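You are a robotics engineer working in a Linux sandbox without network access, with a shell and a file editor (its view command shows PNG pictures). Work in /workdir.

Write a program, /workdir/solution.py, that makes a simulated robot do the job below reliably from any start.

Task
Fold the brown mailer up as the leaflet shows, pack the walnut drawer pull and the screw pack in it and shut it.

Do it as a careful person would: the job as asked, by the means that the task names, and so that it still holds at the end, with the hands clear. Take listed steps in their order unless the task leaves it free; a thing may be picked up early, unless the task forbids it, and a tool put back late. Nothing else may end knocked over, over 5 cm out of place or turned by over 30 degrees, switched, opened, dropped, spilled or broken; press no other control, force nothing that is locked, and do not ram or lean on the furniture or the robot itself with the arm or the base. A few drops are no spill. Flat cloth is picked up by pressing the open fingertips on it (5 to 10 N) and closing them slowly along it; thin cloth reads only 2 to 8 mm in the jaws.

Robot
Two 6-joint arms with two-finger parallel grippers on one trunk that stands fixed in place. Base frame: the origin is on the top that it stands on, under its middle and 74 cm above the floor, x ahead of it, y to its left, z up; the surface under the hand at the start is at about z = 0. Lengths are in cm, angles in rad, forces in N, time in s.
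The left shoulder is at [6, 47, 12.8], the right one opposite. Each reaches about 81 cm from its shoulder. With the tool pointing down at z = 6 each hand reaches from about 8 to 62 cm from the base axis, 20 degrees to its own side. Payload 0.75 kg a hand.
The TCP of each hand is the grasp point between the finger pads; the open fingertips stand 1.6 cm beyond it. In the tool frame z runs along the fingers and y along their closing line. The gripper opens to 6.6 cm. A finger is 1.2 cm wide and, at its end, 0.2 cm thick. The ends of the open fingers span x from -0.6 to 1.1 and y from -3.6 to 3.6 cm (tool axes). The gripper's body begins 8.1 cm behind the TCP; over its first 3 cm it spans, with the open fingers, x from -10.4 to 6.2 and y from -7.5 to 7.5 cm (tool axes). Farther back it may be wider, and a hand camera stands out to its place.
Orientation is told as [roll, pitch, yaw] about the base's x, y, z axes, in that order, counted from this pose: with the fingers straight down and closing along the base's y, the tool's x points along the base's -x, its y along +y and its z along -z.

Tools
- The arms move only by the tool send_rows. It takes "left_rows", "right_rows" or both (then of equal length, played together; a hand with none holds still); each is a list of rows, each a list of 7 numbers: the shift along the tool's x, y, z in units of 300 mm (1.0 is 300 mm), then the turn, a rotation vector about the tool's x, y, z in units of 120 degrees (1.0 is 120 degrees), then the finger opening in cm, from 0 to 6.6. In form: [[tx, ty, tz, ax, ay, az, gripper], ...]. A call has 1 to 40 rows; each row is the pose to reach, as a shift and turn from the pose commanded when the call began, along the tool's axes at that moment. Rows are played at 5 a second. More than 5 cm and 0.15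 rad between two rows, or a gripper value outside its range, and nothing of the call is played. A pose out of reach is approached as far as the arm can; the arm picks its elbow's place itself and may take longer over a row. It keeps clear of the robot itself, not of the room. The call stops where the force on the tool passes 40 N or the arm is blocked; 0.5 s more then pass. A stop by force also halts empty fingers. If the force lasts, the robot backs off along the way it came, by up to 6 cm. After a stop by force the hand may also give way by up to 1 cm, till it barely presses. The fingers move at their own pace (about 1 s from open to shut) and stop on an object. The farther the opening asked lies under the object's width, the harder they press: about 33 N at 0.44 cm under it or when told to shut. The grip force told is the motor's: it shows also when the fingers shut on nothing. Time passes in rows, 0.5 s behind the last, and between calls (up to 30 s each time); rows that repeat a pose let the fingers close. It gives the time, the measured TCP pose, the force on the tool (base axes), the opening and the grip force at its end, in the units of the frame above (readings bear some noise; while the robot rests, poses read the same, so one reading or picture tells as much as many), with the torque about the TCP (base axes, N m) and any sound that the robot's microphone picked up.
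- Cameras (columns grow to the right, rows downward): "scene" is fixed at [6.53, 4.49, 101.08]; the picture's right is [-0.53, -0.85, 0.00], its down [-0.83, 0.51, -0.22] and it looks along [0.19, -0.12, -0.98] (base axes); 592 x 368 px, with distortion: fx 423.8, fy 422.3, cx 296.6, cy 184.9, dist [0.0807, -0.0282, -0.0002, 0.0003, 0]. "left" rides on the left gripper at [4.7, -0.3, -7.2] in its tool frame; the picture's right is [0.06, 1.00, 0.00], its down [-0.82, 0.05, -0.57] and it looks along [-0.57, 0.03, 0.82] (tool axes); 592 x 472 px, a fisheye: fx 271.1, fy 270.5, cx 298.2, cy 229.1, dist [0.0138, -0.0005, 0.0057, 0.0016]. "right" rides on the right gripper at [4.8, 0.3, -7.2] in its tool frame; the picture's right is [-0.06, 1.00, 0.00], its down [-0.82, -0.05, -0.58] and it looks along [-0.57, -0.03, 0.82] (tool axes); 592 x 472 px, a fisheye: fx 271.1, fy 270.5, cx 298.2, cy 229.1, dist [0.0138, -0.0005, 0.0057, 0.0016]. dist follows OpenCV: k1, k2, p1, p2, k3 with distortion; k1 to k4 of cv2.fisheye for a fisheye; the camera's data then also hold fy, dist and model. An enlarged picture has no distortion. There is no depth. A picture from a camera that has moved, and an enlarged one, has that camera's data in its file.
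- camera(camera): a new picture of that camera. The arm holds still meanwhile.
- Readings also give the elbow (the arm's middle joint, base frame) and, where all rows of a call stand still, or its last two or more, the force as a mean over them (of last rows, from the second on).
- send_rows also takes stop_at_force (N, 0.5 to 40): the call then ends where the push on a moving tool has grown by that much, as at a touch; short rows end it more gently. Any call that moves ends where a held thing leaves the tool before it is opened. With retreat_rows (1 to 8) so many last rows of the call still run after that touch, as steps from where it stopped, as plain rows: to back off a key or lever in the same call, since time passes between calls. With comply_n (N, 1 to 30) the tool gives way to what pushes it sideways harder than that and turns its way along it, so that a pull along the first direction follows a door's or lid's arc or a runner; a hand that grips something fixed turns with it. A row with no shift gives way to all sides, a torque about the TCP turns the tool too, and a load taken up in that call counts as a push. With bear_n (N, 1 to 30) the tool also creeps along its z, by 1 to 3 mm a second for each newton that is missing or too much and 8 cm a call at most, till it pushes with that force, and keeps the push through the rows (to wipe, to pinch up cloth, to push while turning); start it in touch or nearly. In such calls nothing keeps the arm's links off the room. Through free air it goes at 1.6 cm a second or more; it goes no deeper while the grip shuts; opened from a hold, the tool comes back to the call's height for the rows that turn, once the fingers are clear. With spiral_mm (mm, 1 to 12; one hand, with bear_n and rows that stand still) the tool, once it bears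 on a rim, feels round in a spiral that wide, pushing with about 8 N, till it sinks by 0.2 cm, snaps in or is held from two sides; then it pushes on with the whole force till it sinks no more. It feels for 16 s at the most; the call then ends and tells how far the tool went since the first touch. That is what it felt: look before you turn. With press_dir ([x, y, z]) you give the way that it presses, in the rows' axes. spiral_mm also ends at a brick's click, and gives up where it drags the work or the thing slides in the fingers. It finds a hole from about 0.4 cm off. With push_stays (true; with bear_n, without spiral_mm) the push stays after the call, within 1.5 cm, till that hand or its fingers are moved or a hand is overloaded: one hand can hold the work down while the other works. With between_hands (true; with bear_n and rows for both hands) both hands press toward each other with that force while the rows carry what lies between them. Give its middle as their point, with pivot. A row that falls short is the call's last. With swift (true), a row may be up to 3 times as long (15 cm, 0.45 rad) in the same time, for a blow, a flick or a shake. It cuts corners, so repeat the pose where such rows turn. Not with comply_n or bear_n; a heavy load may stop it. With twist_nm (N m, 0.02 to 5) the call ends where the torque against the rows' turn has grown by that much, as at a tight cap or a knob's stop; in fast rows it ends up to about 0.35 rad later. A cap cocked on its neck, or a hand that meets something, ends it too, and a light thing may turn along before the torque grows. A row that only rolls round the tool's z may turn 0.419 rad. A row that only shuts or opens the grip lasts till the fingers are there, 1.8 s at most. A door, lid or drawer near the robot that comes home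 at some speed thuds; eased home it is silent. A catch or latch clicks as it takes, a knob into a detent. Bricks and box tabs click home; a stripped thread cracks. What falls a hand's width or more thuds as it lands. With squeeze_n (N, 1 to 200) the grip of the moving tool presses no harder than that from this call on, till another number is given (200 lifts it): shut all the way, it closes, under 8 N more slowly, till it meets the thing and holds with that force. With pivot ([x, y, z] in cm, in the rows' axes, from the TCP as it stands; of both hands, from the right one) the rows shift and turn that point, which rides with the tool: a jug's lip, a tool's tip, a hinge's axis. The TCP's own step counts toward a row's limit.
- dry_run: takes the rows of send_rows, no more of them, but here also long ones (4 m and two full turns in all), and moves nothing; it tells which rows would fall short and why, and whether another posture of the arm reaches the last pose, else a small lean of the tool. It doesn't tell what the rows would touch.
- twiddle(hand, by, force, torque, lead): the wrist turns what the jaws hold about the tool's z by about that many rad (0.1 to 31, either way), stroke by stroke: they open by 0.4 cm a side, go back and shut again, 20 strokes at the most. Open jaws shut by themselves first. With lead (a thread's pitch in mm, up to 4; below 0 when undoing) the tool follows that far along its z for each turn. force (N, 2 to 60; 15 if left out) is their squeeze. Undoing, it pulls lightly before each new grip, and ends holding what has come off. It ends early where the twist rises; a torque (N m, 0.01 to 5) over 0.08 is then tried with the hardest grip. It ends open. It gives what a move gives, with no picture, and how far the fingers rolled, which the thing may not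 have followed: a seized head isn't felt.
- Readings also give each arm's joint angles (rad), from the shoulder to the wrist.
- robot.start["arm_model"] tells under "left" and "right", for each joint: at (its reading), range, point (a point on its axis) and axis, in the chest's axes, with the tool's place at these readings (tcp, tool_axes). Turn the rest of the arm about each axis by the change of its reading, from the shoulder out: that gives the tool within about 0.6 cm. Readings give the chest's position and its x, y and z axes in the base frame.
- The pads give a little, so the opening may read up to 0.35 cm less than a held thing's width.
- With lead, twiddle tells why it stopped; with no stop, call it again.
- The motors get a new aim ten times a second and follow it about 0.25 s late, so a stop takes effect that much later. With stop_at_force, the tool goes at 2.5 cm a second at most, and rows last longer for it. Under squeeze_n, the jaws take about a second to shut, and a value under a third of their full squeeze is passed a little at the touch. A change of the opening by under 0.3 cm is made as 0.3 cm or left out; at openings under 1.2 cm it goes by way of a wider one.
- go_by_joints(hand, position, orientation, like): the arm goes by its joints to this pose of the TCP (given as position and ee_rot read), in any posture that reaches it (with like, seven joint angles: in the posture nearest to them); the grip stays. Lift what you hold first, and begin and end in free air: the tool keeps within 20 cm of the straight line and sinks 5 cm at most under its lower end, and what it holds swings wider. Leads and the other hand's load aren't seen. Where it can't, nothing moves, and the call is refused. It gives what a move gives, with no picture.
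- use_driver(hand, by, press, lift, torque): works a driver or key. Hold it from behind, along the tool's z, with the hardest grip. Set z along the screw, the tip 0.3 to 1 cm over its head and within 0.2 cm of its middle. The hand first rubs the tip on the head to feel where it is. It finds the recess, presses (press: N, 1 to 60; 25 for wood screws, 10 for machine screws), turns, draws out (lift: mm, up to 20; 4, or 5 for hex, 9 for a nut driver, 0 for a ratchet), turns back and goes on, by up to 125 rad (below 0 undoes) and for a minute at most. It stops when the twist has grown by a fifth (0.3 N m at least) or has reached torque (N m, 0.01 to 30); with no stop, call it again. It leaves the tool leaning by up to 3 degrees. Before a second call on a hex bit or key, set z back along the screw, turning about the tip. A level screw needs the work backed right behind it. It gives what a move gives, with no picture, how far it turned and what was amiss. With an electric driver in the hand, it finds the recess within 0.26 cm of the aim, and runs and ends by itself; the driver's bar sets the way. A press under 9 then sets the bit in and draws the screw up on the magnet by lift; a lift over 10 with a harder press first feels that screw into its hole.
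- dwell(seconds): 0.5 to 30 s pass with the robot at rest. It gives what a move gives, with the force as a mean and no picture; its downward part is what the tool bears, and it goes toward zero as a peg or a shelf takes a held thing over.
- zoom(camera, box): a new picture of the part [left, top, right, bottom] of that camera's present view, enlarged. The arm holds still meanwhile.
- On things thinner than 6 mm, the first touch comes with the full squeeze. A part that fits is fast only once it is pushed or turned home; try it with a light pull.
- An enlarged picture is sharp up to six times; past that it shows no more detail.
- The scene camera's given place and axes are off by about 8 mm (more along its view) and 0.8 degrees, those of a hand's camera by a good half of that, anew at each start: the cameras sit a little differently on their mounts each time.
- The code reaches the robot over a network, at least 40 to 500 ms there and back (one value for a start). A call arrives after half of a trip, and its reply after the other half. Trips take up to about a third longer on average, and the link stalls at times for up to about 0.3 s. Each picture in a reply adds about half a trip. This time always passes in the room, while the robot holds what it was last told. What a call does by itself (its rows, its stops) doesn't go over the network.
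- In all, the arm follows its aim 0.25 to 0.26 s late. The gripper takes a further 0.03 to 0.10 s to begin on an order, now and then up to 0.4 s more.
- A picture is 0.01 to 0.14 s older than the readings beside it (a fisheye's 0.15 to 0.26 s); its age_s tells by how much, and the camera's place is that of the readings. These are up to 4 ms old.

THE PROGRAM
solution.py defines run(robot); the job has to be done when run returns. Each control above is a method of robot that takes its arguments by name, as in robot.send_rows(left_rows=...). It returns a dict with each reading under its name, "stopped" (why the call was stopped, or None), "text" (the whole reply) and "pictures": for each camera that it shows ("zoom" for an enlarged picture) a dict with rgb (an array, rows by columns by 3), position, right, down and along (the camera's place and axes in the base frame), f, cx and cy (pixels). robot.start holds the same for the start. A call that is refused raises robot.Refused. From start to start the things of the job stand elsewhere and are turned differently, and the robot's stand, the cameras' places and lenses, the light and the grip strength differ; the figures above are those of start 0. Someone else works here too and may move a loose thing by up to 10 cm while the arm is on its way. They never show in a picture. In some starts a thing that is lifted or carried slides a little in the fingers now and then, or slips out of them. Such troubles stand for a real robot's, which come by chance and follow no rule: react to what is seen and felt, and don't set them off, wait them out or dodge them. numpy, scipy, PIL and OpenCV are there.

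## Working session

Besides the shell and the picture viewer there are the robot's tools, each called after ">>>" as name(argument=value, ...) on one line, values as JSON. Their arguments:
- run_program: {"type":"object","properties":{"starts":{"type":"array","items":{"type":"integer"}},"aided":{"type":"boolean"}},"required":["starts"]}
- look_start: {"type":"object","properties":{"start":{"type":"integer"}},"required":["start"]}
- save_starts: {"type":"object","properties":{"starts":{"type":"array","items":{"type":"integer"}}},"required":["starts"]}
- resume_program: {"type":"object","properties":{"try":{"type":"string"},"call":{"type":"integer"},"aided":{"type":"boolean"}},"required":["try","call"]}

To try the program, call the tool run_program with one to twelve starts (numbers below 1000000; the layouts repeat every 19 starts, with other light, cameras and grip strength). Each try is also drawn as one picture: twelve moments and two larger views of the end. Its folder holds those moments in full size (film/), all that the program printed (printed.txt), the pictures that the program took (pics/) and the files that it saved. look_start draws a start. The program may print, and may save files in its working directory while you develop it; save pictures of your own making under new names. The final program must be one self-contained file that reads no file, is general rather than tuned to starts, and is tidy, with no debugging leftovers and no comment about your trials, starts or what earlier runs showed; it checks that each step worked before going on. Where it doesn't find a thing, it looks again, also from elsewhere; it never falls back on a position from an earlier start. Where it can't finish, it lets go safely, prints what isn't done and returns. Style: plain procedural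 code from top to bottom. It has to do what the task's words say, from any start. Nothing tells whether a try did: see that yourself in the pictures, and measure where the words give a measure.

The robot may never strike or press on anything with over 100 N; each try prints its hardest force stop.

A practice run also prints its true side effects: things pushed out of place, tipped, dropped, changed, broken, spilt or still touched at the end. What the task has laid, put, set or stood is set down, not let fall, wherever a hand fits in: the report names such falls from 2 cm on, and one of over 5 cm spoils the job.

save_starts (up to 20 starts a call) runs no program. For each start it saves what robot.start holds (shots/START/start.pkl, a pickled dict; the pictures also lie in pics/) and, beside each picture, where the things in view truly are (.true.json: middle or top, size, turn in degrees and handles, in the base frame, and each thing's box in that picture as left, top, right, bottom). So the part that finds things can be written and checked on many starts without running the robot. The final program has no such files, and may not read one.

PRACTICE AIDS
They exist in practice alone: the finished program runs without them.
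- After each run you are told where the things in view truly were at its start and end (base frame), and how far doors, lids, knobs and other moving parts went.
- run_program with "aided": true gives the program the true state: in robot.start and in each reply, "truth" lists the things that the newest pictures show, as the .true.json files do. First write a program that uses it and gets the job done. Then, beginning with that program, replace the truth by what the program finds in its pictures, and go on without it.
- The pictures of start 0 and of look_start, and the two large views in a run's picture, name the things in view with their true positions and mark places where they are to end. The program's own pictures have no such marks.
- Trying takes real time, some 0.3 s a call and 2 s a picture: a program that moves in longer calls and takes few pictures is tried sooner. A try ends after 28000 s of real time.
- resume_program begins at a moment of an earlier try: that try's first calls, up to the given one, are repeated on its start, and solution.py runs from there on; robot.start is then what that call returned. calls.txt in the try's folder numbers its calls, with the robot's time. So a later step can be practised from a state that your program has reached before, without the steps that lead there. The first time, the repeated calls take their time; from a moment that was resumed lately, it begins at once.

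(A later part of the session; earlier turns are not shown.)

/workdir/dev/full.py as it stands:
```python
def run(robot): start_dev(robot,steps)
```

View /workdir/tmp/a.png

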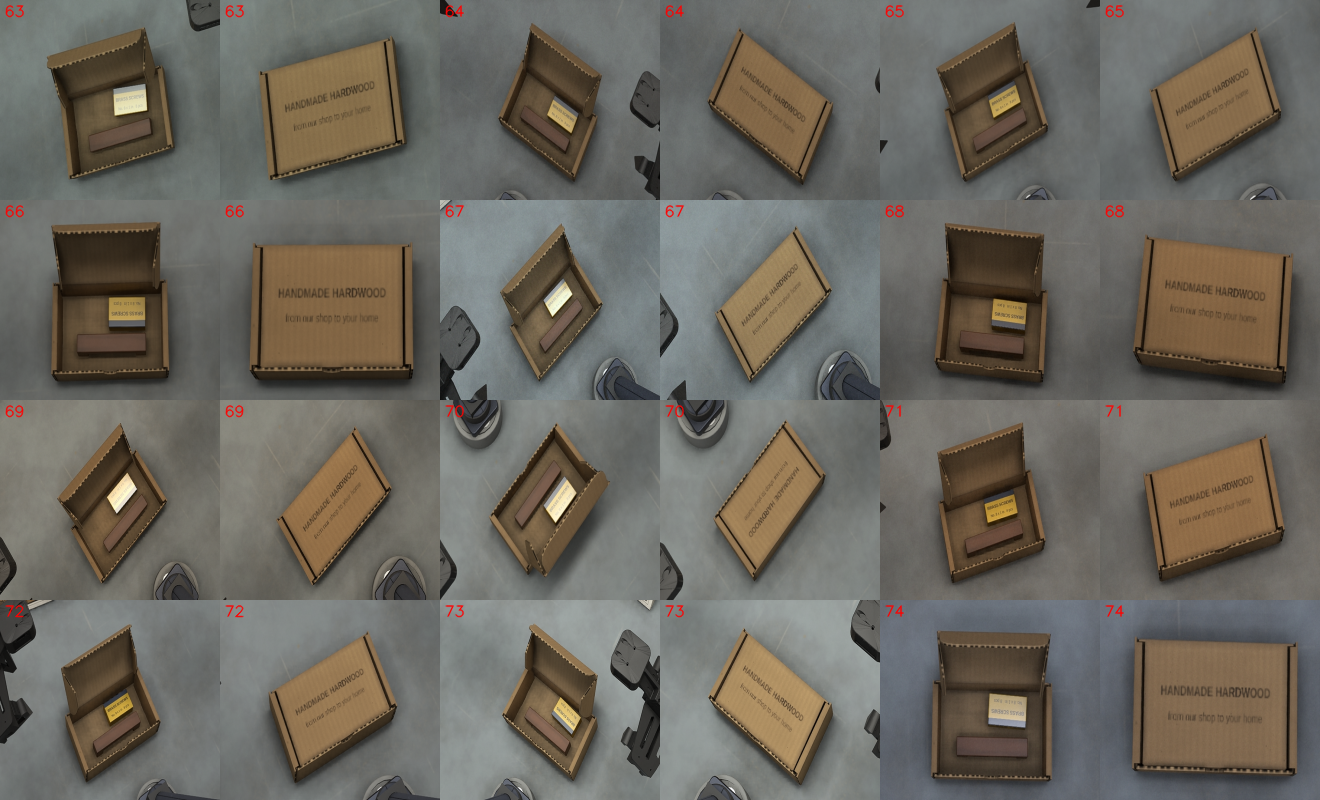

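```bash
cd /workdir && ./mk dev/full.py
```

```text
(no output)
```

>>> run_program(starts=[65,70,71,75,77,79,84,89,90,98,108,117], aided=true)

```text
start 65: the program ran to its end; ended at 1205 s after 452 calls; force stops 0; side effects: none; picture: runs/060_start65/film.png
truly, at the start (base frame, cm): brown mailer middle [26.9, -0.2, 0.2], turned -51.0 degrees; walnut drawer pull middle [39.9, -33.7, 1.3], turned -151.0 degrees; brown mailer inside top [27.2, 0.0, 0.3], turned -51.0 degrees; screw pack middle [16.4, -33.7, 1.1], turned -50.0 degrees; brown mailer back wall middle [33.0, 4.7, 0.2], turned to -0.0 degrees (shut 90.0, open 0.0); brown mailer front wall middle [20.9, -5.1, 0.2], turned to 0.0 degrees (shut 90.0, open 0.0); brown mailer right outer wall middle [34.4, -9.6, 0.2], turned to -0.0 degrees (shut 90.0, open 0.0); brown mailer right back ear middle [39.9, -4.2, 0.2], turned to 0.0 degrees (shut 90.0, open 0.0); brown mailer left outer wall middle [19.4, 9.1, 0.2], turned to -0.0 degrees (shut 90.0, open 0.0); brown mailer left back ear middle [25.9, 13.3, 0.2], turned to 0.0 degrees (shut 90.0, open 0.0); brown mailer lid middle [39.0, 9.5, 0.2], turned to -0.0 degrees (shut 90.0, open 0.0); brown mailer right front ear middle [28.0, -13.8, 0.2], turned to -0.0 degrees (shut 90.0, open 0.0); brown mailer right wall top middle [36.3, -11.9, 0.2], turned to -0.0 degrees (shut 90.0, open 0.0); brown mailer left front ear middle [13.9, 3.7, 0.2], turned to -0.0 degrees (shut 90.0, open 0.0); brown mailer left wall top middle [17.5, 11.5, 0.2], turned to -0.0 degrees (shut 90.0, open 0.0); brown mailer right lid wing middle [45.4, 1.6, 0.2], turned to 0.0 degrees (shut 90.0, open 0.0)
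truly, at the end (base frame, cm): brown mailer middle [15.2, 1.0, 0.2], turned -96.0 degrees; walnut drawer pull middle [13.5, 1.1, 1.6], turned -95.0 degrees; brown mailer inside top [15.6, 1.0, 0.3], turned -96.0 degrees; brown mailer left wall top middle [16.1, 10.0, 5.4], turned to 93.7 degrees (shut 90.0, open 0.0); brown mailer right wall top middle [14.3, -8.0, 5.4], turned to 91.2 degrees (shut 90.0, open 0.0); brown mailer left outer wall middle [16.1, 10.3, 2.8], turned to 89.5 degrees (shut 90.0, open 0.0); brown mailer left back ear middle [19.0, 9.7, 2.6], turned to 89.4 degrees (shut 90.0, open 0.0); brown mailer left lid wing middle [16.0, 8.7, 3.4], turned to 103.1 degrees (shut 90.0, open 0.0); brown mailer left inner wall middle [16.1, 9.6, 2.8], turned to 85.5 degrees (shut 90.0, open 0.0); brown mailer right back ear middle [17.1, -8.2, 2.6], turned to 89.4 degrees (shut 90.0, open 0.0); brown mailer right outer wall middle [14.2, -8.3, 2.8], turned to 89.5 degrees (shut 90.0, open 0.0); brown mailer left front ear middle [13.2, 10.3, 2.7], turned to 89.4 degrees (shut 90.0, open 0.0); brown mailer right lid wing middle [14.4, -6.7, 3.4], turned to 103.0 degrees (shut 90.0, open 0.0); brown mailer right inner wall middle [14.3, -7.6, 2.9], turned to 88.0 degrees (shut 90.0, open 0.0); brown mailer right front ear middle [11.3, -7.6, 2.7], turned to 89.4 degrees (shut 90.0, open 0.0); brown mailer lid middle [15.2, 1.0, 5.2], turned to 91.4 degrees (shut 90.0, open 0.0)
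truly, parts that move: brown mailer back wall turns from 90 (shut) to 0 (open) degrees: -0 at the start, -0 to 148.9 on the way, 91.3 at the end; brown mailer front wall turns from 90 (shut) to 0 (open) degrees: 0 at the start, 0 to 147.2 on the way, 89.2 at the end; brown mailer right outer wall turns from 90 (shut) to 0 (open) degrees: -0 at the start, -0.1 to 90.6 on the way, 89.5 at the end; brown mailer right back ear turns from 90 (shut) to 0 (open) degrees: 0 at the start, -30.8 to 164.7 on the way, 89.4 at the end; brown mailer left outer wall turns from 90 (shut) to 0 (open) degrees: -0 at the start, -1.3 to 90.6 on the way, 89.5 at the end; brown mailer left back ear turns from 90 (shut) to 0 (open) degrees: 0 at the start, -30.8 to 166.4 on the way, 89.4 at the end; brown mailer lid turns from 90 (shut) to 0 (open) degrees: -0 at the start, -38.2 to 91.4 on the way, 91.4 at the end; brown mailer right front ear turns from 90 (shut) to 0 (open) degrees: -0 at the start, -31 to 170.7 on the way, 89.4 at the end

start 70: the program ran to its end; ended at 1102 s after 443 calls; force stops 0; side effects: none; picture: runs/060_start70/film.png
truly, at the start (base frame, cm): brown mailer middle [15.7, -2.2, 0.2], turned 79.0 degrees; walnut drawer pull middle [34.1, 9.7, 1.3], turned -40.0 degrees; brown mailer inside top [15.4, -2.1, 0.3], turned 79.0 degrees; screw pack middle [11.0, 22.1, 1.1], turned 71.0 degrees; brown mailer front wall middle [23.4, -3.7, 0.2], turned to 0.0 degrees (shut 90.0, open 0.0); brown mailer right front ear middle [25.4, 7.4, 0.2], turned to -0.0 degrees (shut 90.0, open 0.0); brown mailer left front ear middle [21.1, -14.7, 0.2], turned to -0.0 degrees (shut 90.0, open 0.0); brown mailer right outer wall middle [18.0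, 9.6, 0.2], turned to -0.0 degrees (shut 90.0, open 0.0); brown mailer right wall top middle [18.6, 12.5, 0.2], turned to -0.0 degrees (shut 90.0, open 0.0); brown mailer left outer wall middle [13.5, -14.0, 0.2], turned to -0.0 degrees (shut 90.0, open 0.0); brown mailer right inner wall middle [19.1, 15.4, 0.2], turned to 0.0 degrees (shut 90.0, open 0.0); brown mailer back wall middle [8.1, -0.7, 0.2], turned to -0.0 degrees (shut 90.0, open 0.0); brown mailer left wall top middle [12.9, -16.9, 0.2], turned to -0.0 degrees (shut 90.0, open 0.0); brown mailer right back ear middle [10.4, 10.3, 0.2], turned to 0.0 degrees (shut 90.0, open 0.0); brown mailer left inner wall middle [12.3, -19.7, 0.2], turned to -0.0 degrees (shut 90.0, open 0.0); brown mailer left back ear middle [6.1, -11.8, 0.2], turned to 0.0 degrees (shut 90.0, open 0.0)
truly, at the end (base frame, cm): brown mailer middle [18.1, 1.1, 0.2], turned -87.0 degrees; walnut drawer pull middle [16.7, 1.1, 1.6], turned -87.0 degrees; brown mailer left wall top middle [17.7, 10.1, 5.4], turned to 94.7 degrees (shut 90.0, open 0.0); brown mailer right wall top middle [18.5, -7.9, 5.4], turned to 91.2 degrees (shut 90.0, open 0.0); brown mailer left outer wall middle [17.7, 10.5, 2.8], turned to 89.5 degrees (shut 90.0, open 0.0); brown mailer left lid wing middle [17.8, 8.9, 3.4], turned to 103.0 degrees (shut 90.0, open 0.0); brown mailer left inner wall middle [17.7, 9.7, 2.8], turned to 84.5 degrees (shut 90.0, open 0.0); brown mailer right outer wall middle [18.5, -8.2, 2.8], turned to 89.5 degrees (shut 90.0, open 0.0); brown mailer right lid wing middle [18.5, -6.6, 3.4], turned to 103.0 degrees (shut 90.0, open 0.0); brown mailer right inner wall middle [18.5, -7.5, 2.9], turned to 88.1 degrees (shut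 90.0, open 0.0); brown mailer left front ear middle [14.8, 10.0, 2.7], turned to 89.4 degrees (shut 90.0, open 0.0); brown mailer right front ear middle [15.6, -8.0, 2.7], turned to 89.4 degrees (shut 90.0, open 0.0); brown mailer lid middle [18.2, 1.1, 5.2], turned to 91.3 degrees (shut 90.0, open 0.0); brown mailer back wall middle [23.2, 1.3, 2.8], turned to 91.4 degrees (shut 90.0, open 0.0); brown mailer tuck flap middle [13.2, 0.9, 2.7], turned to 88.2 degrees (shut 90.0, open 0.0); brown mailer front wall middle [12.9, 0.9, 2.8], turned to 89.1 degrees (shut 90.0, open 0.0)
truly, parts that move: brown mailer front wall turns from 90 (shut) to 0 (open) degrees: 0 at the start, 0 to 146.7 on the way, 89.1 at the end; brown mailer right front ear turns from 90 (shut) to 0 (open) degrees: -0 at the start, -27.9 to 164.3 on the way, 89.4 at the end; brown mailer left front ear turns from 90 (shut) to 0 (open) degrees: -0 at the start, -27.9 to 130.6 on the way, 89.4 at the end; brown mailer right outer wall turns from 90 (shut) to 0 (open) degrees: -0 at the start, -0.1 to 90.5 on the way, 89.5 at the end; brown mailer right wall top turns from 90 (shut) to 0 (open) degrees: -0 at the start, -0.6 to 99.4 on the way, 91.2 at the end; brown mailer left outer wall turns from 90 (shut) to 0 (open) degrees: -0 at the start, -5.5 to 90.6 on the way, 89.5 at the end; brown mailer right inner wall turns from 90 (shut) to 0 (open) degrees: 0 at the start, 0 to 132 on the way, 88.1 at the end; brown mailer back wall turns from 90 (shut) to 0 (open) degrees: -0 at the start, -0 to 148.7 on the way, 91.4 at the end

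start 71: the program ran to its end; ended at 1080 s after 412 calls; force stops 0; side effects: none; picture: runs/060_start71/film.png
truly, at the start (base frame, cm): brown mailer middle [16.7, 4.1, 0.2], turned -116.0 degrees; walnut drawer pull middle [14.0, -21.0, 1.3], turned 13.0 degrees; brown mailer inside top [17.1, 3.9, 0.3], turned -116.0 degrees; screw pack middle [10.5, -32.1, 1.1], turned -152.0 degrees; brown mailer left inner wall middle [24.5, 20.2, 0.2], turned to -0.0 degrees (shut 90.0, open 0.0); brown mailer left wall top middle [23.2, 17.6, 0.2], turned to -0.0 degrees (shut 90.0, open 0.0)
truly, at the end (base frame, cm): brown mailer middle [17.7, 0.1, 0.2], turned -90.0 degrees; walnut drawer pull middle [16.1, -0.1, 1.6], turned 89.0 degrees; brown mailer inside top [18.1, 0.1, 0.3], turned -90.0 degrees; brown mailer right wall top middle [17.6, -8.9, 5.4], turned to 91.2 degrees (shut 90.0, open 0.0); brown mailer left wall top middle [17.7, 9.1, 5.4], turned to 94.9 degrees (shut 90.0, open 0.0); brown mailer right outer wall middle [17.6, -9.3, 2.8], turned to 89.5 degrees (shut 90.0, open 0.0); brown mailer right back ear middle [20.4, -8.9, 2.6], turned to 89.4 degrees (shut 90.0, open 0.0); brown mailer right lid wing middle [17.6, -7.7, 3.4], turned to 103.0 degrees (shut 90.0, open 0.0); brown mailer right inner wall middle [17.6, -8.5, 2.9], turned to 88.0 degrees (shut 90.0, open 0.0); brown mailer left outer wall middle [17.7, 9.4, 2.8], turned to 89.5 degrees (shut 90.0, open 0.0); brown mailer left lid wing middle [17.8, 7.9, 3.4], turned to 103.0 degrees (shut 90.0, open 0.0); brown mailer left back ear middle [20.6, 9.1, 2.6], turned to 89.4 degrees (shut 90.0, open 0.0); brown mailer left inner wall middle [17.7,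 8.7, 2.8], turned to 84.3 degrees (shut 90.0, open 0.0); brown mailer right front ear middle [14.6, -8.9, 2.7], turned to 89.4 degrees (shut 90.0, open 0.0); brown mailer left front ear middle [14.8, 9.1, 2.7], turned to 89.4 degrees (shut 90.0, open 0.0); brown mailer lid middle [17.7, 0.1, 5.2], turned to 91.3 degrees (shut 90.0, open 0.0)
truly, parts that move: brown mailer left inner wall turns from 90 (shut) to 0 (open) degrees: -0 at the start, -0 to 115.2 on the way, 84.3 at the end; brown mailer left wall top turns from 90 (shut) to 0 (open) degrees: -0 at the start, -0.7 to 99.1 on the way, 94.9 at the end; brown mailer left outer wall turns from 90 (shut) to 0 (open) degrees: -0 at the start, -3.4 to 90.5 on the way, 89.5 at the end; brown mailer left front ear turns from 90 (shut) to 0 (open) degrees: -0 at the start, -27.9 to 130.2 on the way, 89.4 at the end; brown mailer right lid wing turns from 90 (shut) to 0 (open) degrees: 0 at the start, -5.3 to 172 on the way, 103 at the end; brown mailer right back ear turns from 90 (shut) to 0 (open) degrees: 0 at the start, -28.3 to 167.5 on the way, 89.4 at the end; brown mailer left back ear turns from 90 (shut) to 0 (open) degrees: 0 at the start, -28.3 to 162.7 on the way, 89.4 at the end; brown mailer right inner wall turns from 90 (shut) to 0 (open) degrees: 0 at the start, 0 to 118.2 on the way, 88 at the end

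start 75: the program ran to its end; ended at 1024 s after 419 calls; force stops 0; side effects: none; picture: runs/060_start75/film.png
truly, at the start (base frame, cm): brown mailer middle [16.6, 3.1, 0.2], turned -125.0 degrees; walnut drawer pull middle [31.0, -29.9, 1.3], turned -11.0 degrees; brown mailer inside top [16.9, 2.8, 0.3], turned -125.0 degrees; screw pack middle [22.1, -22.1, 1.1], turned 146.0 degrees; brown mailer back wall middle [23.0, -1.4, 0.2], turned to -0.0 degrees (shut 90.0, open 0.0); brown mailer left lid wing middle [35.1, 2.5, 0.2], turned to 0.0 degrees (shut 90.0, open 0.0); brown mailer left back ear middle [29.3, 7.9, 0.2], turned to 0.0 degrees (shut 90.0, open 0.0); brown mailer lid middle [29.2, -5.8, 0.2], turned to -0.0 degrees (shut 90.0, open 0.0); brown mailer tuck flap middle [35.2, -9.9, 0.2], turned to -0.0 degrees (shut 90.0, open 0.0); brown mailer left outer wall middle [23.4, 12.9, 0.2], turned to -0.0 degrees (shut 90.0, open 0.0); brown mailer left wall top middle [25.2, 15.4, 0.2], turned to -0.0 degrees (shut 90.0, open 0.0); brown mailer right lid wing middle [23.5, -14.1, 0.2], turned to 0.0 degrees (shut 90.0, open 0.0); brown mailer left inner wall middle [26.8, 17.7, 0.2], turned to -0.0 degrees (shut 90.0, open 0.0); brown mailer right back ear middle [16.4, -10.5, 0.2], turned to 0.0 degrees (shut 90.0, open 0.0); mailer leaflet middle [54.1, -1.3, 13.3], turned -99.0 degrees; brown mailer front wall middle [10.2, 7.5, 0.2], turned to 0.0 degrees (shut 90.0, open 0.0)
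truly, at the end (base frame, cm): brown mailer middle [17.3, 1.5, 0.2], turned -91.0 degrees; walnut drawer pull middle [16.0, 1.3, 1.6], turned 90.0 degrees; brown mailer inside top [17.7, 1.5, 0.3], turned -91.0 degrees; brown mailer left wall top middle [17.4, 10.5, 5.4], turned to 93.8 degrees (shut 90.0, open 0.0); brown mailer right wall top middle [17.1, -7.6, 5.5], turned to 90.6 degrees (shut 90.0, open 0.0); brown mailer left outer wall middle [17.4, 10.8, 2.8], turned to 89.5 degrees (shut 90.0, open 0.0); brown mailer left lid wing middle [17.4, 9.2, 3.4], turned to 103.0 degrees (shut 90.0, open 0.0); brown mailer left back ear middle [20.2, 10.4, 2.6], turned to 89.4 degrees (shut 90.0, open 0.0); brown mailer left inner wall middle [17.4, 10.1, 2.8], turned to 85.4 degrees (shut 90.0, open 0.0); brown mailer left front ear middle [14.4, 10.5, 2.7], turned to 89.4 degrees (shut 90.0, open 0.0); brown mailer right outer wall middle [17.1, -7.9, 2.8], turned to 89.5 degrees (shut 90.0, open 0.0); brown mailer right back ear middle [20.0, -7.6, 2.6], turned to 89.4 degrees (shut 90.0, open 0.0); brown mailer right lid wing middle [17.2, -6.3, 3.4], turned to 103.0 degrees (shut 90.0, open 0.0); brown mailer right inner wall middle [17.1, -7.2, 2.9], turned to 88.6 degrees (shut 90.0, open 0.0); brown mailer right front ear middle [14.2, -7.5, 2.7], turned to 89.4 degrees (shut 90.0, open 0.0); brown mailer lid middle [17.3, 1.5, 5.2], turned to 91.4 degrees (shut 90.0, open 0.0)
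truly, parts that move: brown mailer back wall turns from 90 (shut) to 0 (open) degrees: -0 at the start, -0 to 146.3 on the way, 91.3 at the end; brown mailer left lid wing turns from 90 (shut) to 0 (open) degrees: 0 at the start, 0 to 172 on the way, 103 at the end; brown mailer left back ear turns from 90 (shut) to 0 (open) degrees: 0 at the start, -23.7 to 163.6 on the way, 89.4 at the end; brown mailer lid turns from 90 (shut) to 0 (open) degrees: -0 at the start, -38.2 to 91.4 on the way, 91.4 at the end; brown mailer tuck flap turns from 90 (shut) to 0 (open) degrees: -0 at the start, -0 to 117 on the way, 88.1 at the end; brown mailer left outer wall turns from 90 (shut) to 0 (open) degrees: -0 at the start, -0.7 to 90.5 on the way, 89.5 at the end; brown mailer left wall top turns from 90 (shut) to 0 (open) degrees: -0 at the start, -0.6 to 98.5 on the way, 93.8 at the end; brown mailer right lid wing turns from 90 (shut) to 0 (open) degrees: 0 at the start, -5.4 to 172 on the way, 103 at the end

start 77: the program ran to its end; ended at 1191 s after 418 calls; force stops 0; side effects: none; picture: runs/060_start77/film.png
truly, at the start (base frame, cm): brown mailer middle [25.0, -3.6, 0.2], turned -59.0 degrees; walnut drawer pull middle [21.8, -32.5, 1.3], turned -1.0 degrees; brown mailer inside top [25.3, -3.4, 0.3], turned -59.0 degrees; screw pack middle [45.5, -14.9, 1.1], turned -134.0 degrees; brown mailer back wall middle [31.7, 0.3, 0.2], turned to -0.0 degrees (shut 90.0, open 0.0); brown mailer left back ear middle [25.8, 9.9, 0.2], turned to 0.0 degrees (shut 90.0, open 0.0); brown mailer lid middle [38.2, 4.2, 0.2], turned to -0.0 degrees (shut 90.0, open 0.0); brown mailer left outer wall middle [18.8, 6.7, 0.2], turned to -0.0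 degrees (shut 90.0, open 0.0); brown mailer left lid wing middle [33.2, 13.0, 0.2], turned to 0.0 degrees (shut 90.0, open 0.0); brown mailer right back ear middle [37.3, -9.4, 0.2], turned to 0.0 degrees (shut 90.0, open 0.0); brown mailer front wall middle [18.3, -7.6, 0.2], turned to 0.0 degrees (shut 90.0, open 0.0); brown mailer left wall top middle [17.3, 9.3, 0.2], turned to -0.0 degrees (shut 90.0, open 0.0); brown mailer right outer wall middle [31.1, -14.0, 0.2], turned to -0.0 degrees (shut 90.0, open 0.0); brown mailer right lid wing middle [43.5, -4.4, 0.2], turned to 0.0 degrees (shut 90.0, open 0.0); brown mailer left front ear middle [12.6, 2.1, 0.2], turned to -0.0 degrees (shut 90.0, open 0.0); brown mailer left inner wall middle [15.8, 11.7, 0.2], turned to -0.0 degrees (shut 90.0, open 0.0)
truly, at the end (base frame, cm): brown mailer middle [17.3, 1.3, 0.2], turned -94.0 degrees; walnut drawer pull middle [15.8, 1.2, 1.6], turned 86.0 degrees; brown mailer inside top [17.7, 1.3, 0.3], turned -94.0 degrees; brown mailer left wall top middle [17.8, 10.3, 5.4], turned to 93.9 degrees (shut 90.0, open 0.0); brown mailer right wall top middle [16.7, -7.7, 5.5], turned to 90.7 degrees (shut 90.0, open 0.0); brown mailer left outer wall middle [17.9, 10.7, 2.8], turned to 89.5 degrees (shut 90.0, open 0.0); brown mailer left lid wing middle [17.8, 9.1, 3.4], turned to 103.0 degrees (shut 90.0, open 0.0); brown mailer left back ear middle [20.7, 10.1, 2.6], turned to 89.4 degrees (shut 90.0, open 0.0); brown mailer left inner wall middle [17.8, 9.9, 2.8], turned to 85.3 degrees (shut 90.0, open 0.0); brown mailer left front ear middle [14.9, 10.5, 2.7], turned to 89.4 degrees (shut 90.0, open 0.0); brown mailer right back ear middle [19.6, -7.8, 2.6], turned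 to 89.4 degrees (shut 90.0, open 0.0); brown mailer right outer wall middle [16.7, -8.0, 2.8], turned to 89.5 degrees (shut 90.0, open 0.0); brown mailer right lid wing middle [16.8, -6.4, 3.4], turned to 103.0 degrees (shut 90.0, open 0.0); brown mailer right inner wall middle [16.7, -7.3, 2.9], turned to 88.5 degrees (shut 90.0, open 0.0); brown mailer right front ear middle [13.8, -7.5, 2.7], turned to 89.4 degrees (shut 90.0, open 0.0); brown mailer lid middle [17.3, 1.3, 5.2], turned to 91.3 degrees (shut 90.0, open 0.0)
truly, parts that move: brown mailer back wall turns from 90 (shut) to 0 (open) degrees: -0 at the start, -0 to 148.1 on the way, 91.3 at the end; brown mailer left back ear turns from 90 (shut) to 0 (open) degrees: 0 at the start, -27.8 to 167.3 on the way, 89.4 at the end; brown mailer lid turns from 90 (shut) to 0 (open) degrees: -0 at the start, -38.8 to 91.3 on the way, 91.3 at the end; brown mailer left outer wall turns from 90 (shut) to 0 (open) degrees: -0 at the start, -2.5 to 90.6 on the way, 89.5 at the end; brown mailer left lid wing turns from 90 (shut) to 0 (open) degrees: 0 at the start, 0 to 172 on the way, 103 at the end; brown mailer right back ear turns from 90 (shut) to 0 (open) degrees: 0 at the start, -27.8 to 166.1 on the way, 89.4 at the end; brown mailer front wall turns from 90 (shut) to 0 (open) degrees: 0 at the start, 0 to 149.3 on the way, 89.1 at the end; brown mailer left wall top turns from 90 (shut) to 0 (open) degrees: -0 at the start, -0.7 to 99.5 on the way, 93.9 at the end

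start 79: the program ran to its end; ended at 1101 s after 463 calls; force stops 0; side effects: none; picture: runs/060_start79/film.png
truly, at the start (base frame, cm): brown mailer middle [23.6, 1.2, 0.2], turned 66.0 degrees; walnut drawer pull middle [20.6, 32.7, 1.3], turned 167.0 degrees; brown mailer inside top [23.2, 1.3, 0.3], turned 66.0 degrees; screw pack middle [26.6, 24.1, 1.1], turned 159.0 degrees; brown mailer front wall middle [30.7, -1.9, 0.2], turned to 0.0 degrees (shut 90.0, open 0.0); brown mailer right front ear middle [35.1, 8.4, 0.2], turned to -0.0 degrees (shut 90.0, open 0.0); brown mailer left front ear middle [26.1, -12.2, 0.2], turned to -0.0 degrees (shut 90.0, open 0.0); brown mailer right outer wall middle [28.4, 12.2, 0.2], turned to -0.0 degrees (shut 90.0, open 0.0); brown mailer back wall middle [16.4, 4.3, 0.2], turned to -0.0 degrees (shut 90.0, open 0.0); brown mailer left outer wall middle [18.8, -9.8, 0.2], turned to -0.0 degrees (shut 90.0, open 0.0); brown mailer right wall top middle [29.6, 14.9, 0.2], turned to -0.0 degrees (shut 90.0, open 0.0); brown mailer left wall top middle [17.6, -12.6, 0.2], turned to -0.0 degrees (shut 90.0, open 0.0); brown mailer right back ear middle [21.1, 14.5, 0.2], turned to 0.0 degrees (shut 90.0, open 0.0); brown mailer left back ear middle [12.1, -6.1, 0.2], turned to 0.0 degrees (shut 90.0, open 0.0); brown mailer right inner wall middle [30.7, 17.6, 0.2], turned to 0.0 degrees (shut 90.0, open 0.0); brown mailer left inner wall middle [16.5, -15.2, 0.2], turned to -0.0 degrees (shut 90.0, open 0.0)
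truly, at the end (base frame, cm): brown mailer middle [17.3, 1.9, 0.2], turned -90.0 degrees; walnut drawer pull middle [16.2, 1.9, 1.6], turned 89.0 degrees; brown mailer left wall top middle [17.4, 10.9, 5.4], turned to 94.0 degrees (shut 90.0, open 0.0); brown mailer right wall top middle [17.3, -7.1, 5.5], turned to 79.4 degrees (shut 90.0, open 0.0); brown mailer left outer wall middle [17.4, 11.2, 2.8], turned to 89.5 degrees (shut 90.0, open 0.0); brown mailer left lid wing middle [17.4, 9.7, 3.4], turned to 103.0 degrees (shut 90.0, open 0.0); brown mailer left inner wall middle [17.4, 10.5, 2.8], turned to 85.2 degrees (shut 90.0, open 0.0); brown mailer right outer wall middle [17.3, -7.5, 2.8], turned to 89.6 degrees (shut 90.0, open 0.0); brown mailer right back ear middle [20.2, -7.1, 2.6], turned to 89.5 degrees (shut 90.0, open 0.0); brown mailer left front ear middle [14.4, 10.9, 2.7], turned to 89.4 degrees (shut 90.0, open 0.0); brown mailer right inner wall middle [17.3, -6.7, 3.0], turned to 99.7 degrees (shut 90.0, open 0.0); brown mailer right lid wing middle [17.4, -5.9, 3.4], turned to 103.0 degrees (shut 90.0, open 0.0); brown mailer right front ear middle [14.4, -7.1, 2.7], turned to 89.4 degrees (shut 90.0, open 0.0); brown mailer lid middle [17.4, 1.9, 5.2], turned to 91.3 degrees (shut 90.0, open 0.0); brown mailer back wall middle [22.4, 1.9, 2.8], turned to 91.3 degrees (shut 90.0, open 0.0); brown mailer tuck flap middle [12.5, 1.9, 2.7], turned to 88.2 degrees (shut 90.0, open 0.0)
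truly, parts that move: brown mailer front wall turns from 90 (shut) to 0 (open) degrees: 0 at the start, 0 to 146.8 on the way, 89.1 at the end; brown mailer right front ear turns from 90 (shut) to 0 (open) degrees: -0 at the start, -28.6 to 165.8 on the way, 89.4 at the end; brown mailer left front ear turns from 90 (shut) to 0 (open) degrees: -0 at the start, -28.2 to 132.5 on the way, 89.4 at the end; brown mailer right outer wall turns from 90 (shut) to 0 (open) degrees: -0 at the start, -0.2 to 90.5 on the way, 89.6 at the end; brown mailer back wall turns from 90 (shut) to 0 (open) degrees: -0 at the start, -0 to 148.5 on the way, 91.3 at the end; brown mailer left outer wall turns from 90 (shut) to 0 (open) degrees: -0 at the start, -3.1 to 90.6 on the way, 89.5 at the end; brown mailer right wall top turns from 90 (shut) to 0 (open) degrees: -0 at the start, -0.6 to 99.5 on the way, 79.4 at the end; brown mailer left wall top turns from 90 (shut) to 0 (open) degrees: -0 at the start, -0.6 to 99.5 on the way, 94 at the end

start 84: the program ran to its end; ended at 1154 s after 431 calls; force stops 0; side effects: none; picture: runs/060_start84/film.png
truly, at the start (base frame, cm): brown mailer middle [26.9, -0.2, 0.2], turned -51.0 degrees; walnut drawer pull middle [39.9, -33.7, 1.3], turned -151.0 degrees; brown mailer inside top [27.2, 0.0, 0.3], turned -51.0 degrees; screw pack middle [16.4, -33.7, 1.1], turned -50.0 degrees; brown mailer right inner wall middle [38.1, -14.1, 0.2], turned to 0.0 degrees (shut 90.0, open 0.0); brown mailer right front ear middle [28.0, -13.8, 0.2], turned to -0.0 degrees (shut 90.0, open 0.0); brown mailer right wall top middle [36.3, -11.9, 0.2], turned to -0.0 degrees (shut 90.0, open 0.0); brown mailer right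 outer wall middle [34.4, -9.6, 0.2], turned to -0.0 degrees (shut 90.0, open 0.0); brown mailer left lid wing middle [32.7, 17.4, 0.2], turned to 0.0 degrees (shut 90.0, open 0.0); brown mailer right back ear middle [39.9, -4.2, 0.2], turned to 0.0 degrees (shut 90.0, open 0.0); brown mailer front wall middle [20.9, -5.1, 0.2], turned to 0.0 degrees (shut 90.0, open 0.0); brown mailer tuck flap middle [44.6, 14.0, 0.2], turned to -0.0 degrees (shut 90.0, open 0.0)
truly, at the end (base frame, cm): brown mailer middle [15.3, 0.8, 0.2], turned -93.0 degrees; walnut drawer pull middle [13.5, 0.7, 1.6], turned -93.0 degrees; brown mailer inside top [15.7, 0.8, 0.3], turned -93.0 degrees; brown mailer left wall top middle [15.7, 9.8, 5.5], turned to 88.3 degrees (shut 90.0, open 0.0); brown mailer right wall top middle [14.8, -8.2, 5.5], turned to 79.4 degrees (shut 90.0, open 0.0); brown mailer left back ear middle [18.5, 9.7, 2.6], turned to 89.4 degrees (shut 90.0, open 0.0); brown mailer left outer wall middle [15.7, 10.2, 2.8], turned to 89.5 degrees (shut 90.0, open 0.0); brown mailer left lid wing middle [15.7, 8.6, 3.4], turned to 103.1 degrees (shut 90.0, open 0.0); brown mailer left inner wall middle [15.7, 9.4, 2.9], turned to 91.0 degrees (shut 90.0, open 0.0); brown mailer right back ear middle [17.7, -8.3, 2.6], turned to 89.5 degrees (shut 90.0, open 0.0); brown mailer right outer wall middle [14.8, -8.5, 2.8], turned to 89.6 degrees (shut 90.0, open 0.0); brown mailer right inner wall middle [14.9, -7.8, 3.0], turned to 99.7 degrees (shut 90.0, open 0.0); brown mailer right lid wing middle [14.9, -6.9, 3.4], turned to 103.1 degrees (shut 90.0, open 0.0); brown mailer left front ear middle [12.7, 10.0, 2.7], turned to 89.4 degrees (shut 90.0, open 0.0); brown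 mailer right front ear middle [11.9, -8.1, 2.7], turned to 89.4 degrees (shut 90.0, open 0.0); brown mailer lid middle [15.3, 0.8, 5.2], turned to 91.4 degrees (shut 90.0, open 0.0)
truly, parts that move: brown mailer right inner wall turns from 90 (shut) to 0 (open) degrees: 0 at the start, -0.1 to 130.1 on the way, 99.7 at the end; brown mailer right front ear turns from 90 (shut) to 0 (open) degrees: -0 at the start, -27.9 to 166.9 on the way, 89.4 at the end; brown mailer right wall top turns from 90 (shut) to 0 (open) degrees: -0 at the start, -0.6 to 99 on the way, 79.4 at the end; brown mailer right outer wall turns from 90 (shut) to 0 (open) degrees: -0 at the start, -0.2 to 90.6 on the way, 89.6 at the end; brown mailer left lid wing turns from 90 (shut) to 0 (open) degrees: 0 at the start, 0 to 172 on the way, 103.1 at the end; brown mailer right back ear turns from 90 (shut) to 0 (open) degrees: 0 at the start, -26.6 to 160 on the way, 89.5 at the end; brown mailer front wall turns from 90 (shut) to 0 (open) degrees: 0 at the start, 0 to 146.4 on the way, 89.2 at the end; brown mailer tuck flap turns from 90 (shut) to 0 (open) degrees: -0 at the start, -1.1 to 117 on the way, 88.1 at the end

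start 89: the program ran to its end; ended at 1038 s after 444 calls; force stops 0; side effects: none; picture: runs/060_start89/film.png
truly, at the start (base frame, cm): brown mailer middle [15.7, -2.2, 0.2], turned 79.0 degrees; walnut drawer pull middle [34.1, 9.7, 1.3], turned -40.0 degrees; brown mailer inside top [15.4, -2.1, 0.3], turned 79.0 degrees; screw pack middle [11.0, 22.1, 1.1], turned 71.0 degrees; brown mailer front wall middle [23.4, -3.7, 0.2], turned to 0.0 degrees (shut 90.0, open 0.0); brown mailer left front ear middle [21.1, -14.7, 0.2], turned to -0.0 degrees (shut 90.0, open 0.0); brown mailer right front ear middle [25.4, 7.4, 0.2], turned to -0.0 degrees (shut 90.0, open 0.0); brown mailer left outer wall middle [13.5, -14.0, 0.2], turned to -0.0 degrees (shut 90.0, open 0.0); brown mailer left wall top middle [12.9, -16.9, 0.2], turned to -0.0 degrees (shut 90.0, open 0.0); brown mailer right outer wall middle [18.0, 9.6, 0.2], turned to -0.0 degrees (shut 90.0, open 0.0); brown mailer left inner wall middle [12.3, -19.7, 0.2], turned to -0.0 degrees (shut 90.0, open 0.0); brown mailer right wall top middle [18.6, 12.5, 0.2], turned to -0.0 degrees (shut 90.0, open 0.0); brown mailer right inner wall middle [19.1, 15.4, 0.2], turned to 0.0 degrees (shut 90.0, open 0.0); brown mailer back wall middle [8.1, -0.7, 0.2], turned to -0.0 degrees (shut 90.0, open 0.0); brown mailer left back ear middle [6.1, -11.8, 0.2], turned to 0.0 degrees (shut 90.0, open 0.0); brown mailer right back ear middle [10.4, 10.3, 0.2], turned to 0.0 degrees (shut 90.0, open 0.0)
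truly, at the end (base frame, cm): walnut drawer pull middle [16.6, 1.2, 1.6], turned -88.0 degrees; brown mailer left wall top middle [17.7, 9.9, 5.4], turned to 94.9 degrees (shut 90.0, open 0.0); brown mailer right wall top middle [18.4, -8.2, 5.5], turned to 87.2 degrees (shut 90.0, open 0.0); brown mailer left outer wall middle [17.7, 10.2, 2.8], turned to 89.5 degrees (shut 90.0, open 0.0); brown mailer left lid wing middle [17.8, 8.6, 3.4], turned to 103.0 degrees (shut 90.0, open 0.0); brown mailer left inner wall middle [17.7, 9.5, 2.8], turned to 84.3 degrees (shut 90.0, open 0.0); brown mailer right outer wall middle [18.4, -8.5, 2.8], turned to 89.5 degrees (shut 90.0, open 0.0); brown mailer right lid wing middle [18.4, -6.9, 3.4], turned to 103.0 degrees (shut 90.0, open 0.0); brown mailer right back ear middle [21.3, -8.1, 2.6], turned to 89.4 degrees (shut 90.0, open 0.0); brown mailer right inner wall middle [18.4, -7.8, 2.9], turned to 92.0 degrees (shut 90.0, open 0.0); brown mailer left front ear middle [14.7, 9.7, 2.7], turned to 89.4 degrees (shut 90.0, open 0.0); brown mailer right front ear middle [15.4, -8.3, 2.7], turned to 89.4 degrees (shut 90.0, open 0.0); brown mailer lid middle [18.1, 0.8, 5.2], turned to 91.3 degrees (shut 90.0, open 0.0); brown mailer back wall middle [23.1, 1.0, 2.8], turned to 91.3 degrees (shut 90.0, open 0.0); brown mailer tuck flap middle [13.2, 0.6, 2.7], turned to 88.2 degrees (shut 90.0, open 0.0); brown mailer front wall middle [12.9, 0.6, 2.8], turned to 89.1 degrees (shut 90.0, open 0.0)
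truly, parts that move: brown mailer front wall turns from 90 (shut) to 0 (open) degrees: 0 at the start, 0 to 145.8 on the way, 89.1 at the end; brown mailer left front ear turns from 90 (shut) to 0 (open) degrees: -0 at the start, -26.7 to 128 on the way, 89.4 at the end; brown mailer right front ear turns from 90 (shut) to 0 (open) degrees: -0 at the start, -26.9 to 167.8 on the way, 89.4 at the end; brown mailer left outer wall turns from 90 (shut) to 0 (open) degrees: -0 at the start, -2.7 to 90.5 on the way, 89.5 at the end; brown mailer left wall top turns from 90 (shut) to 0 (open) degrees: -0 at the start, -0.7 to 99.7 on the way, 94.9 at the end; brown mailer right outer wall turns from 90 (shut) to 0 (open) degrees: -0 at the start, -0 to 90.6 on the way, 89.5 at the end; brown mailer left inner wall turns from 90 (shut) to 0 (open) degrees: -0 at the start, -0 to 117.4 on the way, 84.3 at the end; brown mailer right wall top turns from 90 (shut) to 0 (open) degrees: -0 at the start, -0.5 to 99.3 on the way, 87.2 at the end

start 90: the program ran to its end; ended at 1188 s after 429 calls; force stops 0; side effects: none; picture: runs/060_start90/film.png
truly, at the start (base frame, cm): brown mailer middle [16.7, 4.1, 0.2], turned -116.0 degrees; walnut drawer pull middle [13.9, -21.0, 1.3], turned 13.0 degrees; brown mailer inside top [17.1, 3.9, 0.3], turned -116.0 degrees; screw pack middle [10.5, -32.1, 1.1], turned -152.0 degrees; brown mailer right lid wing middle [26.3, -11.8, 0.2], turned to 0.0 degrees (shut 90.0, open 0.0); brown mailer left inner wall middle [24.5, 20.2, 0.2], turned to -0.0 degrees (shut 90.0, open 0.0); brown mailer right back ear middle [18.7, -9.4, 0.2], turned to 0.0 degrees (shut 90.0, open 0.0); brown mailer tuck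 flap middle [37.2, -5.8, 0.2], turned to -0.0 degrees (shut 90.0, open 0.0); brown mailer left wall top middle [23.2, 17.6, 0.2], turned to -0.0 degrees (shut 90.0, open 0.0)
truly, at the end (base frame, cm): brown mailer middle [16.5, 1.0, 0.2], turned -95.0 degrees; walnut drawer pull middle [15.0, 1.1, 1.6], turned 85.0 degrees; brown mailer inside top [16.9, 1.0, 0.3], turned -95.0 degrees; screw pack middle [18.8, -1.8, 1.4], turned -96.0 degrees; brown mailer left wall top middle [17.3, 10.0, 5.4], turned to 94.8 degrees (shut 90.0, open 0.0); brown mailer right wall top middle [15.6, -8.0, 5.5], turned to 84.5 degrees (shut 90.0, open 0.0); brown mailer left outer wall middle [17.3, 10.3, 2.8], turned to 89.5 degrees (shut 90.0, open 0.0); brown mailer left lid wing middle [17.2, 8.7, 3.4], turned to 103.1 degrees (shut 90.0, open 0.0); brown mailer left back ear middle [20.1, 9.7, 2.6], turned to 89.4 degrees (shut 90.0, open 0.0); brown mailer left inner wall middle [17.3, 9.6, 2.8], turned to 84.4 degrees (shut 90.0, open 0.0); brown mailer right back ear middle [18.5, -8.2, 2.6], turned to 89.4 degrees (shut 90.0, open 0.0); brown mailer right outer wall middle [15.6, -8.3, 2.8], turned to 89.5 degrees (shut 90.0, open 0.0); brown mailer left front ear middle [14.4, 10.3, 2.7], turned to 89.4 degrees (shut 90.0, open 0.0); brown mailer right lid wing middle [15.8, -6.7, 3.4], turned to 103.0 degrees (shut 90.0, open 0.0); brown mailer right inner wall middle [15.7, -7.6, 2.9], turned to 94.7 degrees (shut 90.0, open 0.0); brown mailer right front ear middle [12.7, -7.7, 2.7], turned to 89.4 degrees (shut 90.0, open 0.0)
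truly, parts that move: brown mailer right lid wing turns from 90 (shut) to 0 (open) degrees: 0 at the start, -7 to 172 on the way, 103 at the end; brown mailer left inner wall turns from 90 (shut) to 0 (open) degrees: -0 at the start, -0 to 127.5 on the way, 84.4 at the end; brown mailer right back ear turns from 90 (shut) to 0 (open) degrees: 0 at the start, -31.7 to 165.6 on the way, 89.4 at the end; brown mailer tuck flap turns from 90 (shut) to 0 (open) degrees: -0 at the start, -0 to 117 on the way, 88.2 at the end; brown mailer left wall top turns from 90 (shut) to 0 (open) degrees: -0 at the start, -0.6 to 99.3 on the way, 94.8 at the end; brown mailer left outer wall turns from 90 (shut) to 0 (open) degrees: -0 at the start, -4.7 to 90.5 on the way, 89.5 at the end; brown mailer left front ear turns from 90 (shut) to 0 (open) degrees: -0 at the start, -30.6 to 166.7 on the way, 89.4 at the end; brown mailer left back ear turns from 90 (shut) to 0 (open) degrees: 0 at the start, -31.7 to 164.6 on the way, 89.4 at the end

start 98: the program ran to its end; ended at 1230 s after 454 calls; force stops 0; side effects: none; picture: runs/060_start98/film.png
truly, at the start (base frame, cm): brown mailer middle [23.6, 1.2, 0.2], turned 66.0 degrees; walnut drawer pull middle [20.6, 32.7, 1.3], turned 167.0 degrees; brown mailer inside top [23.2, 1.3, 0.3], turned 66.0 degrees; screw pack middle [26.6, 24.1, 1.1], turned 159.0 degrees; brown mailer front wall middle [30.7, -1.9, 0.2], turned to 0.0 degrees (shut 90.0, open 0.0); brown mailer right front ear middle [35.1, 8.4, 0.2], turned to -0.0 degrees (shut 90.0, open 0.0); brown mailer right outer wall middle [28.4, 12.2, 0.2], turned to -0.0 degrees (shut 90.0, open 0.0); brown mailer left front ear middle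 [26.1, -12.2, 0.2], turned to -0.0 degrees (shut 90.0, open 0.0); brown mailer back wall middle [16.4, 4.3, 0.2], turned to -0.0 degrees (shut 90.0, open 0.0); brown mailer left outer wall middle [18.8, -9.8, 0.2], turned to -0.0 degrees (shut 90.0, open 0.0); brown mailer right wall top middle [29.6, 14.9, 0.2], turned to -0.0 degrees (shut 90.0, open 0.0); brown mailer right back ear middle [21.1, 14.5, 0.2], turned to 0.0 degrees (shut 90.0, open 0.0); brown mailer left wall top middle [17.6, -12.6, 0.2], turned to -0.0 degrees (shut 90.0, open 0.0); brown mailer right inner wall middle [30.7, 17.6, 0.2], turned to 0.0 degrees (shut 90.0, open 0.0); brown mailer left back ear middle [12.1, -6.1, 0.2], turned to 0.0 degrees (shut 90.0, open 0.0); brown mailer left inner wall middle [16.5, -15.2, 0.2], turned to -0.0 degrees (shut 90.0, open 0.0)
truly, at the end (base frame, cm): brown mailer middle [18.5, 2.2, 0.2], turned -91.0 degrees; walnut drawer pull middle [17.1, 2.3, 1.6], turned 89.0 degrees; brown mailer left wall top middle [18.7, 11.2, 5.4], turned to 94.8 degrees (shut 90.0, open 0.0); brown mailer right wall top middle [18.3, -6.8, 5.5], turned to 90.9 degrees (shut 90.0, open 0.0); brown mailer left outer wall middle [18.7, 11.6, 2.8], turned to 89.5 degrees (shut 90.0, open 0.0); brown mailer left lid wing middle [18.7, 10.0, 3.4], turned to 103.1 degrees (shut 90.0, open 0.0); brown mailer left inner wall middle [18.7, 10.9, 2.8], turned to 84.4 degrees (shut 90.0, open 0.0); brown mailer right outer wall middle [18.3, -7.1, 2.8], turned to 89.5 degrees (shut 90.0, open 0.0); brown mailer left front ear middle [15.7, 11.3, 2.7], turned to 89.4 degrees (shut 90.0, open 0.0); brown mailer right back ear middle [21.2, -6.9, 2.6], turned to 89.4 degrees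 (shut 90.0, open 0.0); brown mailer right lid wing middle [18.4, -5.6, 3.4], turned to 103.0 degrees (shut 90.0, open 0.0); brown mailer right inner wall middle [18.3, -6.4, 2.9], turned to 88.4 degrees (shut 90.0, open 0.0); brown mailer right front ear middle [15.4, -6.7, 2.7], turned to 89.4 degrees (shut 90.0, open 0.0); brown mailer lid middle [18.5, 2.2, 5.2], turned to 91.3 degrees (shut 90.0, open 0.0); brown mailer back wall middle [23.6, 2.1, 2.8], turned to 91.3 degrees (shut 90.0, open 0.0); brown mailer front wall middle [13.3, 2.3, 2.8], turned to 89.2 degrees (shut 90.0, open 0.0)
truly, parts that move: brown mailer front wall turns from 90 (shut) to 0 (open) degrees: 0 at the start, 0 to 148.3 on the way, 89.2 at the end; brown mailer right front ear turns from 90 (shut) to 0 (open) degrees: -0 at the start, -34.7 to 165.5 on the way, 89.4 at the end; brown mailer right outer wall turns from 90 (shut) to 0 (open) degrees: -0 at the start, -0.1 to 90.6 on the way, 89.5 at the end; brown mailer left front ear turns from 90 (shut) to 0 (open) degrees: -0 at the start, -34.7 to 138.2 on the way, 89.4 at the end; brown mailer back wall turns from 90 (shut) to 0 (open) degrees: -0 at the start, -0 to 148.6 on the way, 91.3 at the end; brown mailer left outer wall turns from 90 (shut) to 0 (open) degrees: -0 at the start, -2.1 to 90.6 on the way, 89.5 at the end; brown mailer right wall top turns from 90 (shut) to 0 (open) degrees: -0 at the start, -0.7 to 99.5 on the way, 90.9 at the end; brown mailer right back ear turns from 90 (shut) to 0 (open) degrees: 0 at the start, -29.7 to 166.4 on the way, 89.4 at the end

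start 108: the program ran to its end; ended at 1205 s after 468 calls; force stops 0; side effects: none; picture: runs/060_start108/film.png
truly, at the start (base frame, cm): brown mailer middle [15.7, -2.2, 0.2], turned 79.0 degrees; walnut drawer pull middle [34.1, 9.7, 1.3], turned -40.0 degrees; brown mailer inside top [15.4, -2.1, 0.3], turned 79.0 degrees; screw pack middle [11.0, 22.1, 1.1], turned 71.0 degrees; brown mailer front wall middle [23.4, -3.7, 0.2], turned to 0.0 degrees (shut 90.0, open 0.0); brown mailer left front ear middle [21.1, -14.7, 0.2], turned to -0.0 degrees (shut 90.0, open 0.0); brown mailer right front ear middle [25.4, 7.4, 0.2], turned to -0.0 degrees (shut 90.0, open 0.0); brown mailer left outer wall middle [13.5, -14.0, 0.2], turned to -0.0 degrees (shut 90.0, open 0.0); brown mailer right outer wall middle [18.0, 9.6, 0.2], turned to -0.0 degrees (shut 90.0, open 0.0); brown mailer left wall top middle [12.9, -16.9, 0.2], turned to -0.0 degrees (shut 90.0, open 0.0); brown mailer right wall top middle [18.6, 12.5, 0.2], turned to -0.0 degrees (shut 90.0, open 0.0); brown mailer back wall middle [8.1, -0.7, 0.2], turned to -0.0 degrees (shut 90.0, open 0.0); brown mailer left inner wall middle [12.3, -19.7, 0.2], turned to -0.0 degrees (shut 90.0, open 0.0); brown mailer right inner wall middle [19.1, 15.4, 0.2], turned to 0.0 degrees (shut 90.0, open 0.0); brown mailer left back ear middle [6.1, -11.8, 0.2], turned to 0.0 degrees (shut 90.0, open 0.0); brown mailer right back ear middle [10.4, 10.3, 0.2], turned to 0.0 degrees (shut 90.0, open 0.0)
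truly, at the end (base frame, cm): brown mailer middle [18.3, 1.3, 0.2], turned -87.0 degrees; walnut drawer pull middle [16.6, 1.3, 1.6], turned -88.0 degrees; brown mailer left wall top middle [17.8, 10.3, 5.4], turned to 94.9 degrees (shut 90.0, open 0.0); brown mailer right wall top middle [18.7, -7.7, 5.5], turned to 90.0 degrees (shut 90.0, open 0.0); brown mailer left outer wall middle [17.8, 10.6, 2.8], turned to 89.5 degrees (shut 90.0, open 0.0); brown mailer left lid wing middle [17.9, 9.1, 3.4], turned to 103.0 degrees (shut 90.0, open 0.0); brown mailer left inner wall middle [17.8, 9.9, 2.8], turned to 84.4 degrees (shut 90.0, open 0.0); brown mailer right outer wall middle [18.7, -8.1, 2.8], turned to 89.5 degrees (shut 90.0, open 0.0); brown mailer right lid wing middle [18.7, -6.5, 3.4], turned to 103.0 degrees (shut 90.0, open 0.0); brown mailer right inner wall middle [18.7, -7.3, 2.9], turned to 89.2 degrees (shut 90.0, open 0.0); brown mailer left front ear middle [14.9, 10.1, 2.7], turned to 89.4 degrees (shut 90.0, open 0.0); brown mailer right front ear middle [15.8, -7.9, 2.7], turned to 89.4 degrees (shut 90.0, open 0.0); brown mailer lid middle [18.3, 1.3, 5.2], turned to 91.4 degrees (shut 90.0, open 0.0); brown mailer back wall middle [23.4, 1.6, 2.8], turned to 91.3 degrees (shut 90.0, open 0.0); brown mailer tuck flap middle [13.4, 1.0, 2.7], turned to 88.1 degrees (shut 90.0, open 0.0); brown mailer front wall middle [13.1, 1.0, 2.8], turned to 89.2 degrees (shut 90.0, open 0.0)
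truly, parts that move: brown mailer front wall turns from 90 (shut) to 0 (open) degrees: 0 at the start, 0 to 146.9 on the way, 89.2 at the end; brown mailer left front ear turns from 90 (shut) to 0 (open) degrees: -0 at the start, -28.3 to 131.4 on the way, 89.4 at the end; brown mailer right front ear turns from 90 (shut) to 0 (open) degrees: -0 at the start, -28.6 to 167.6 on the way, 89.4 at the end; brown mailer left outer wall turns from 90 (shut) to 0 (open) degrees: -0 at the start, -4.1 to 90.6 on the way, 89.5 at the end; brown mailer right outer wall turns from 90 (shut) to 0 (open) degrees: -0 at the start, -0.1 to 90.6 on the way, 89.5 at the end; brown mailer left wall top turns from 90 (shut) to 0 (open) degrees: -0 at the start, -0.8 to 99.4 on the way, 94.9 at the end; brown mailer right wall top turns from 90 (shut) to 0 (open) degrees: -0 at the start, -0.6 to 99.3 on the way, 90 at the end; brown mailer back wall turns from 90 (shut) to 0 (open) degrees: -0 at the start, -0 to 146.1 on the way, 91.3 at the end

start 117: the program ran to its end; ended at 1173 s after 459 calls; force stops 0; side effects: none; picture: runs/060_start117/film.png
truly, at the start (base frame, cm): brown mailer middle [23.6, 1.2, 0.2], turned 66.0 degrees; walnut drawer pull middle [20.6, 32.7, 1.3], turned 167.0 degrees; brown mailer inside top [23.2, 1.3, 0.3], turned 66.0 degrees; screw pack middle [26.6, 24.1, 1.1], turned 159.0 degrees; brown mailer right inner wall middle [30.7, 17.6, 0.2], turned to 0.0 degrees (shut 90.0, open 0.0); brown mailer right wall top middle [29.6, 14.9, 0.2], turned to -0.0 degrees (shut 90.0, open 0.0); brown mailer left front ear middle [26.1, -12.2, 0.2], turned to -0.0 degrees (shut 90.0, open 0.0); brown mailer right back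 ear middle [21.1, 14.5, 0.2], turned to 0.0 degrees (shut 90.0, open 0.0); brown mailer right outer wall middle [28.4, 12.2, 0.2], turned to -0.0 degrees (shut 90.0, open 0.0); brown mailer right lid wing middle [13.4, 16.6, 0.2], turned to 0.0 degrees (shut 90.0, open 0.0); brown mailer left inner wall middle [16.5, -15.2, 0.2], turned to -0.0 degrees (shut 90.0, open 0.0)
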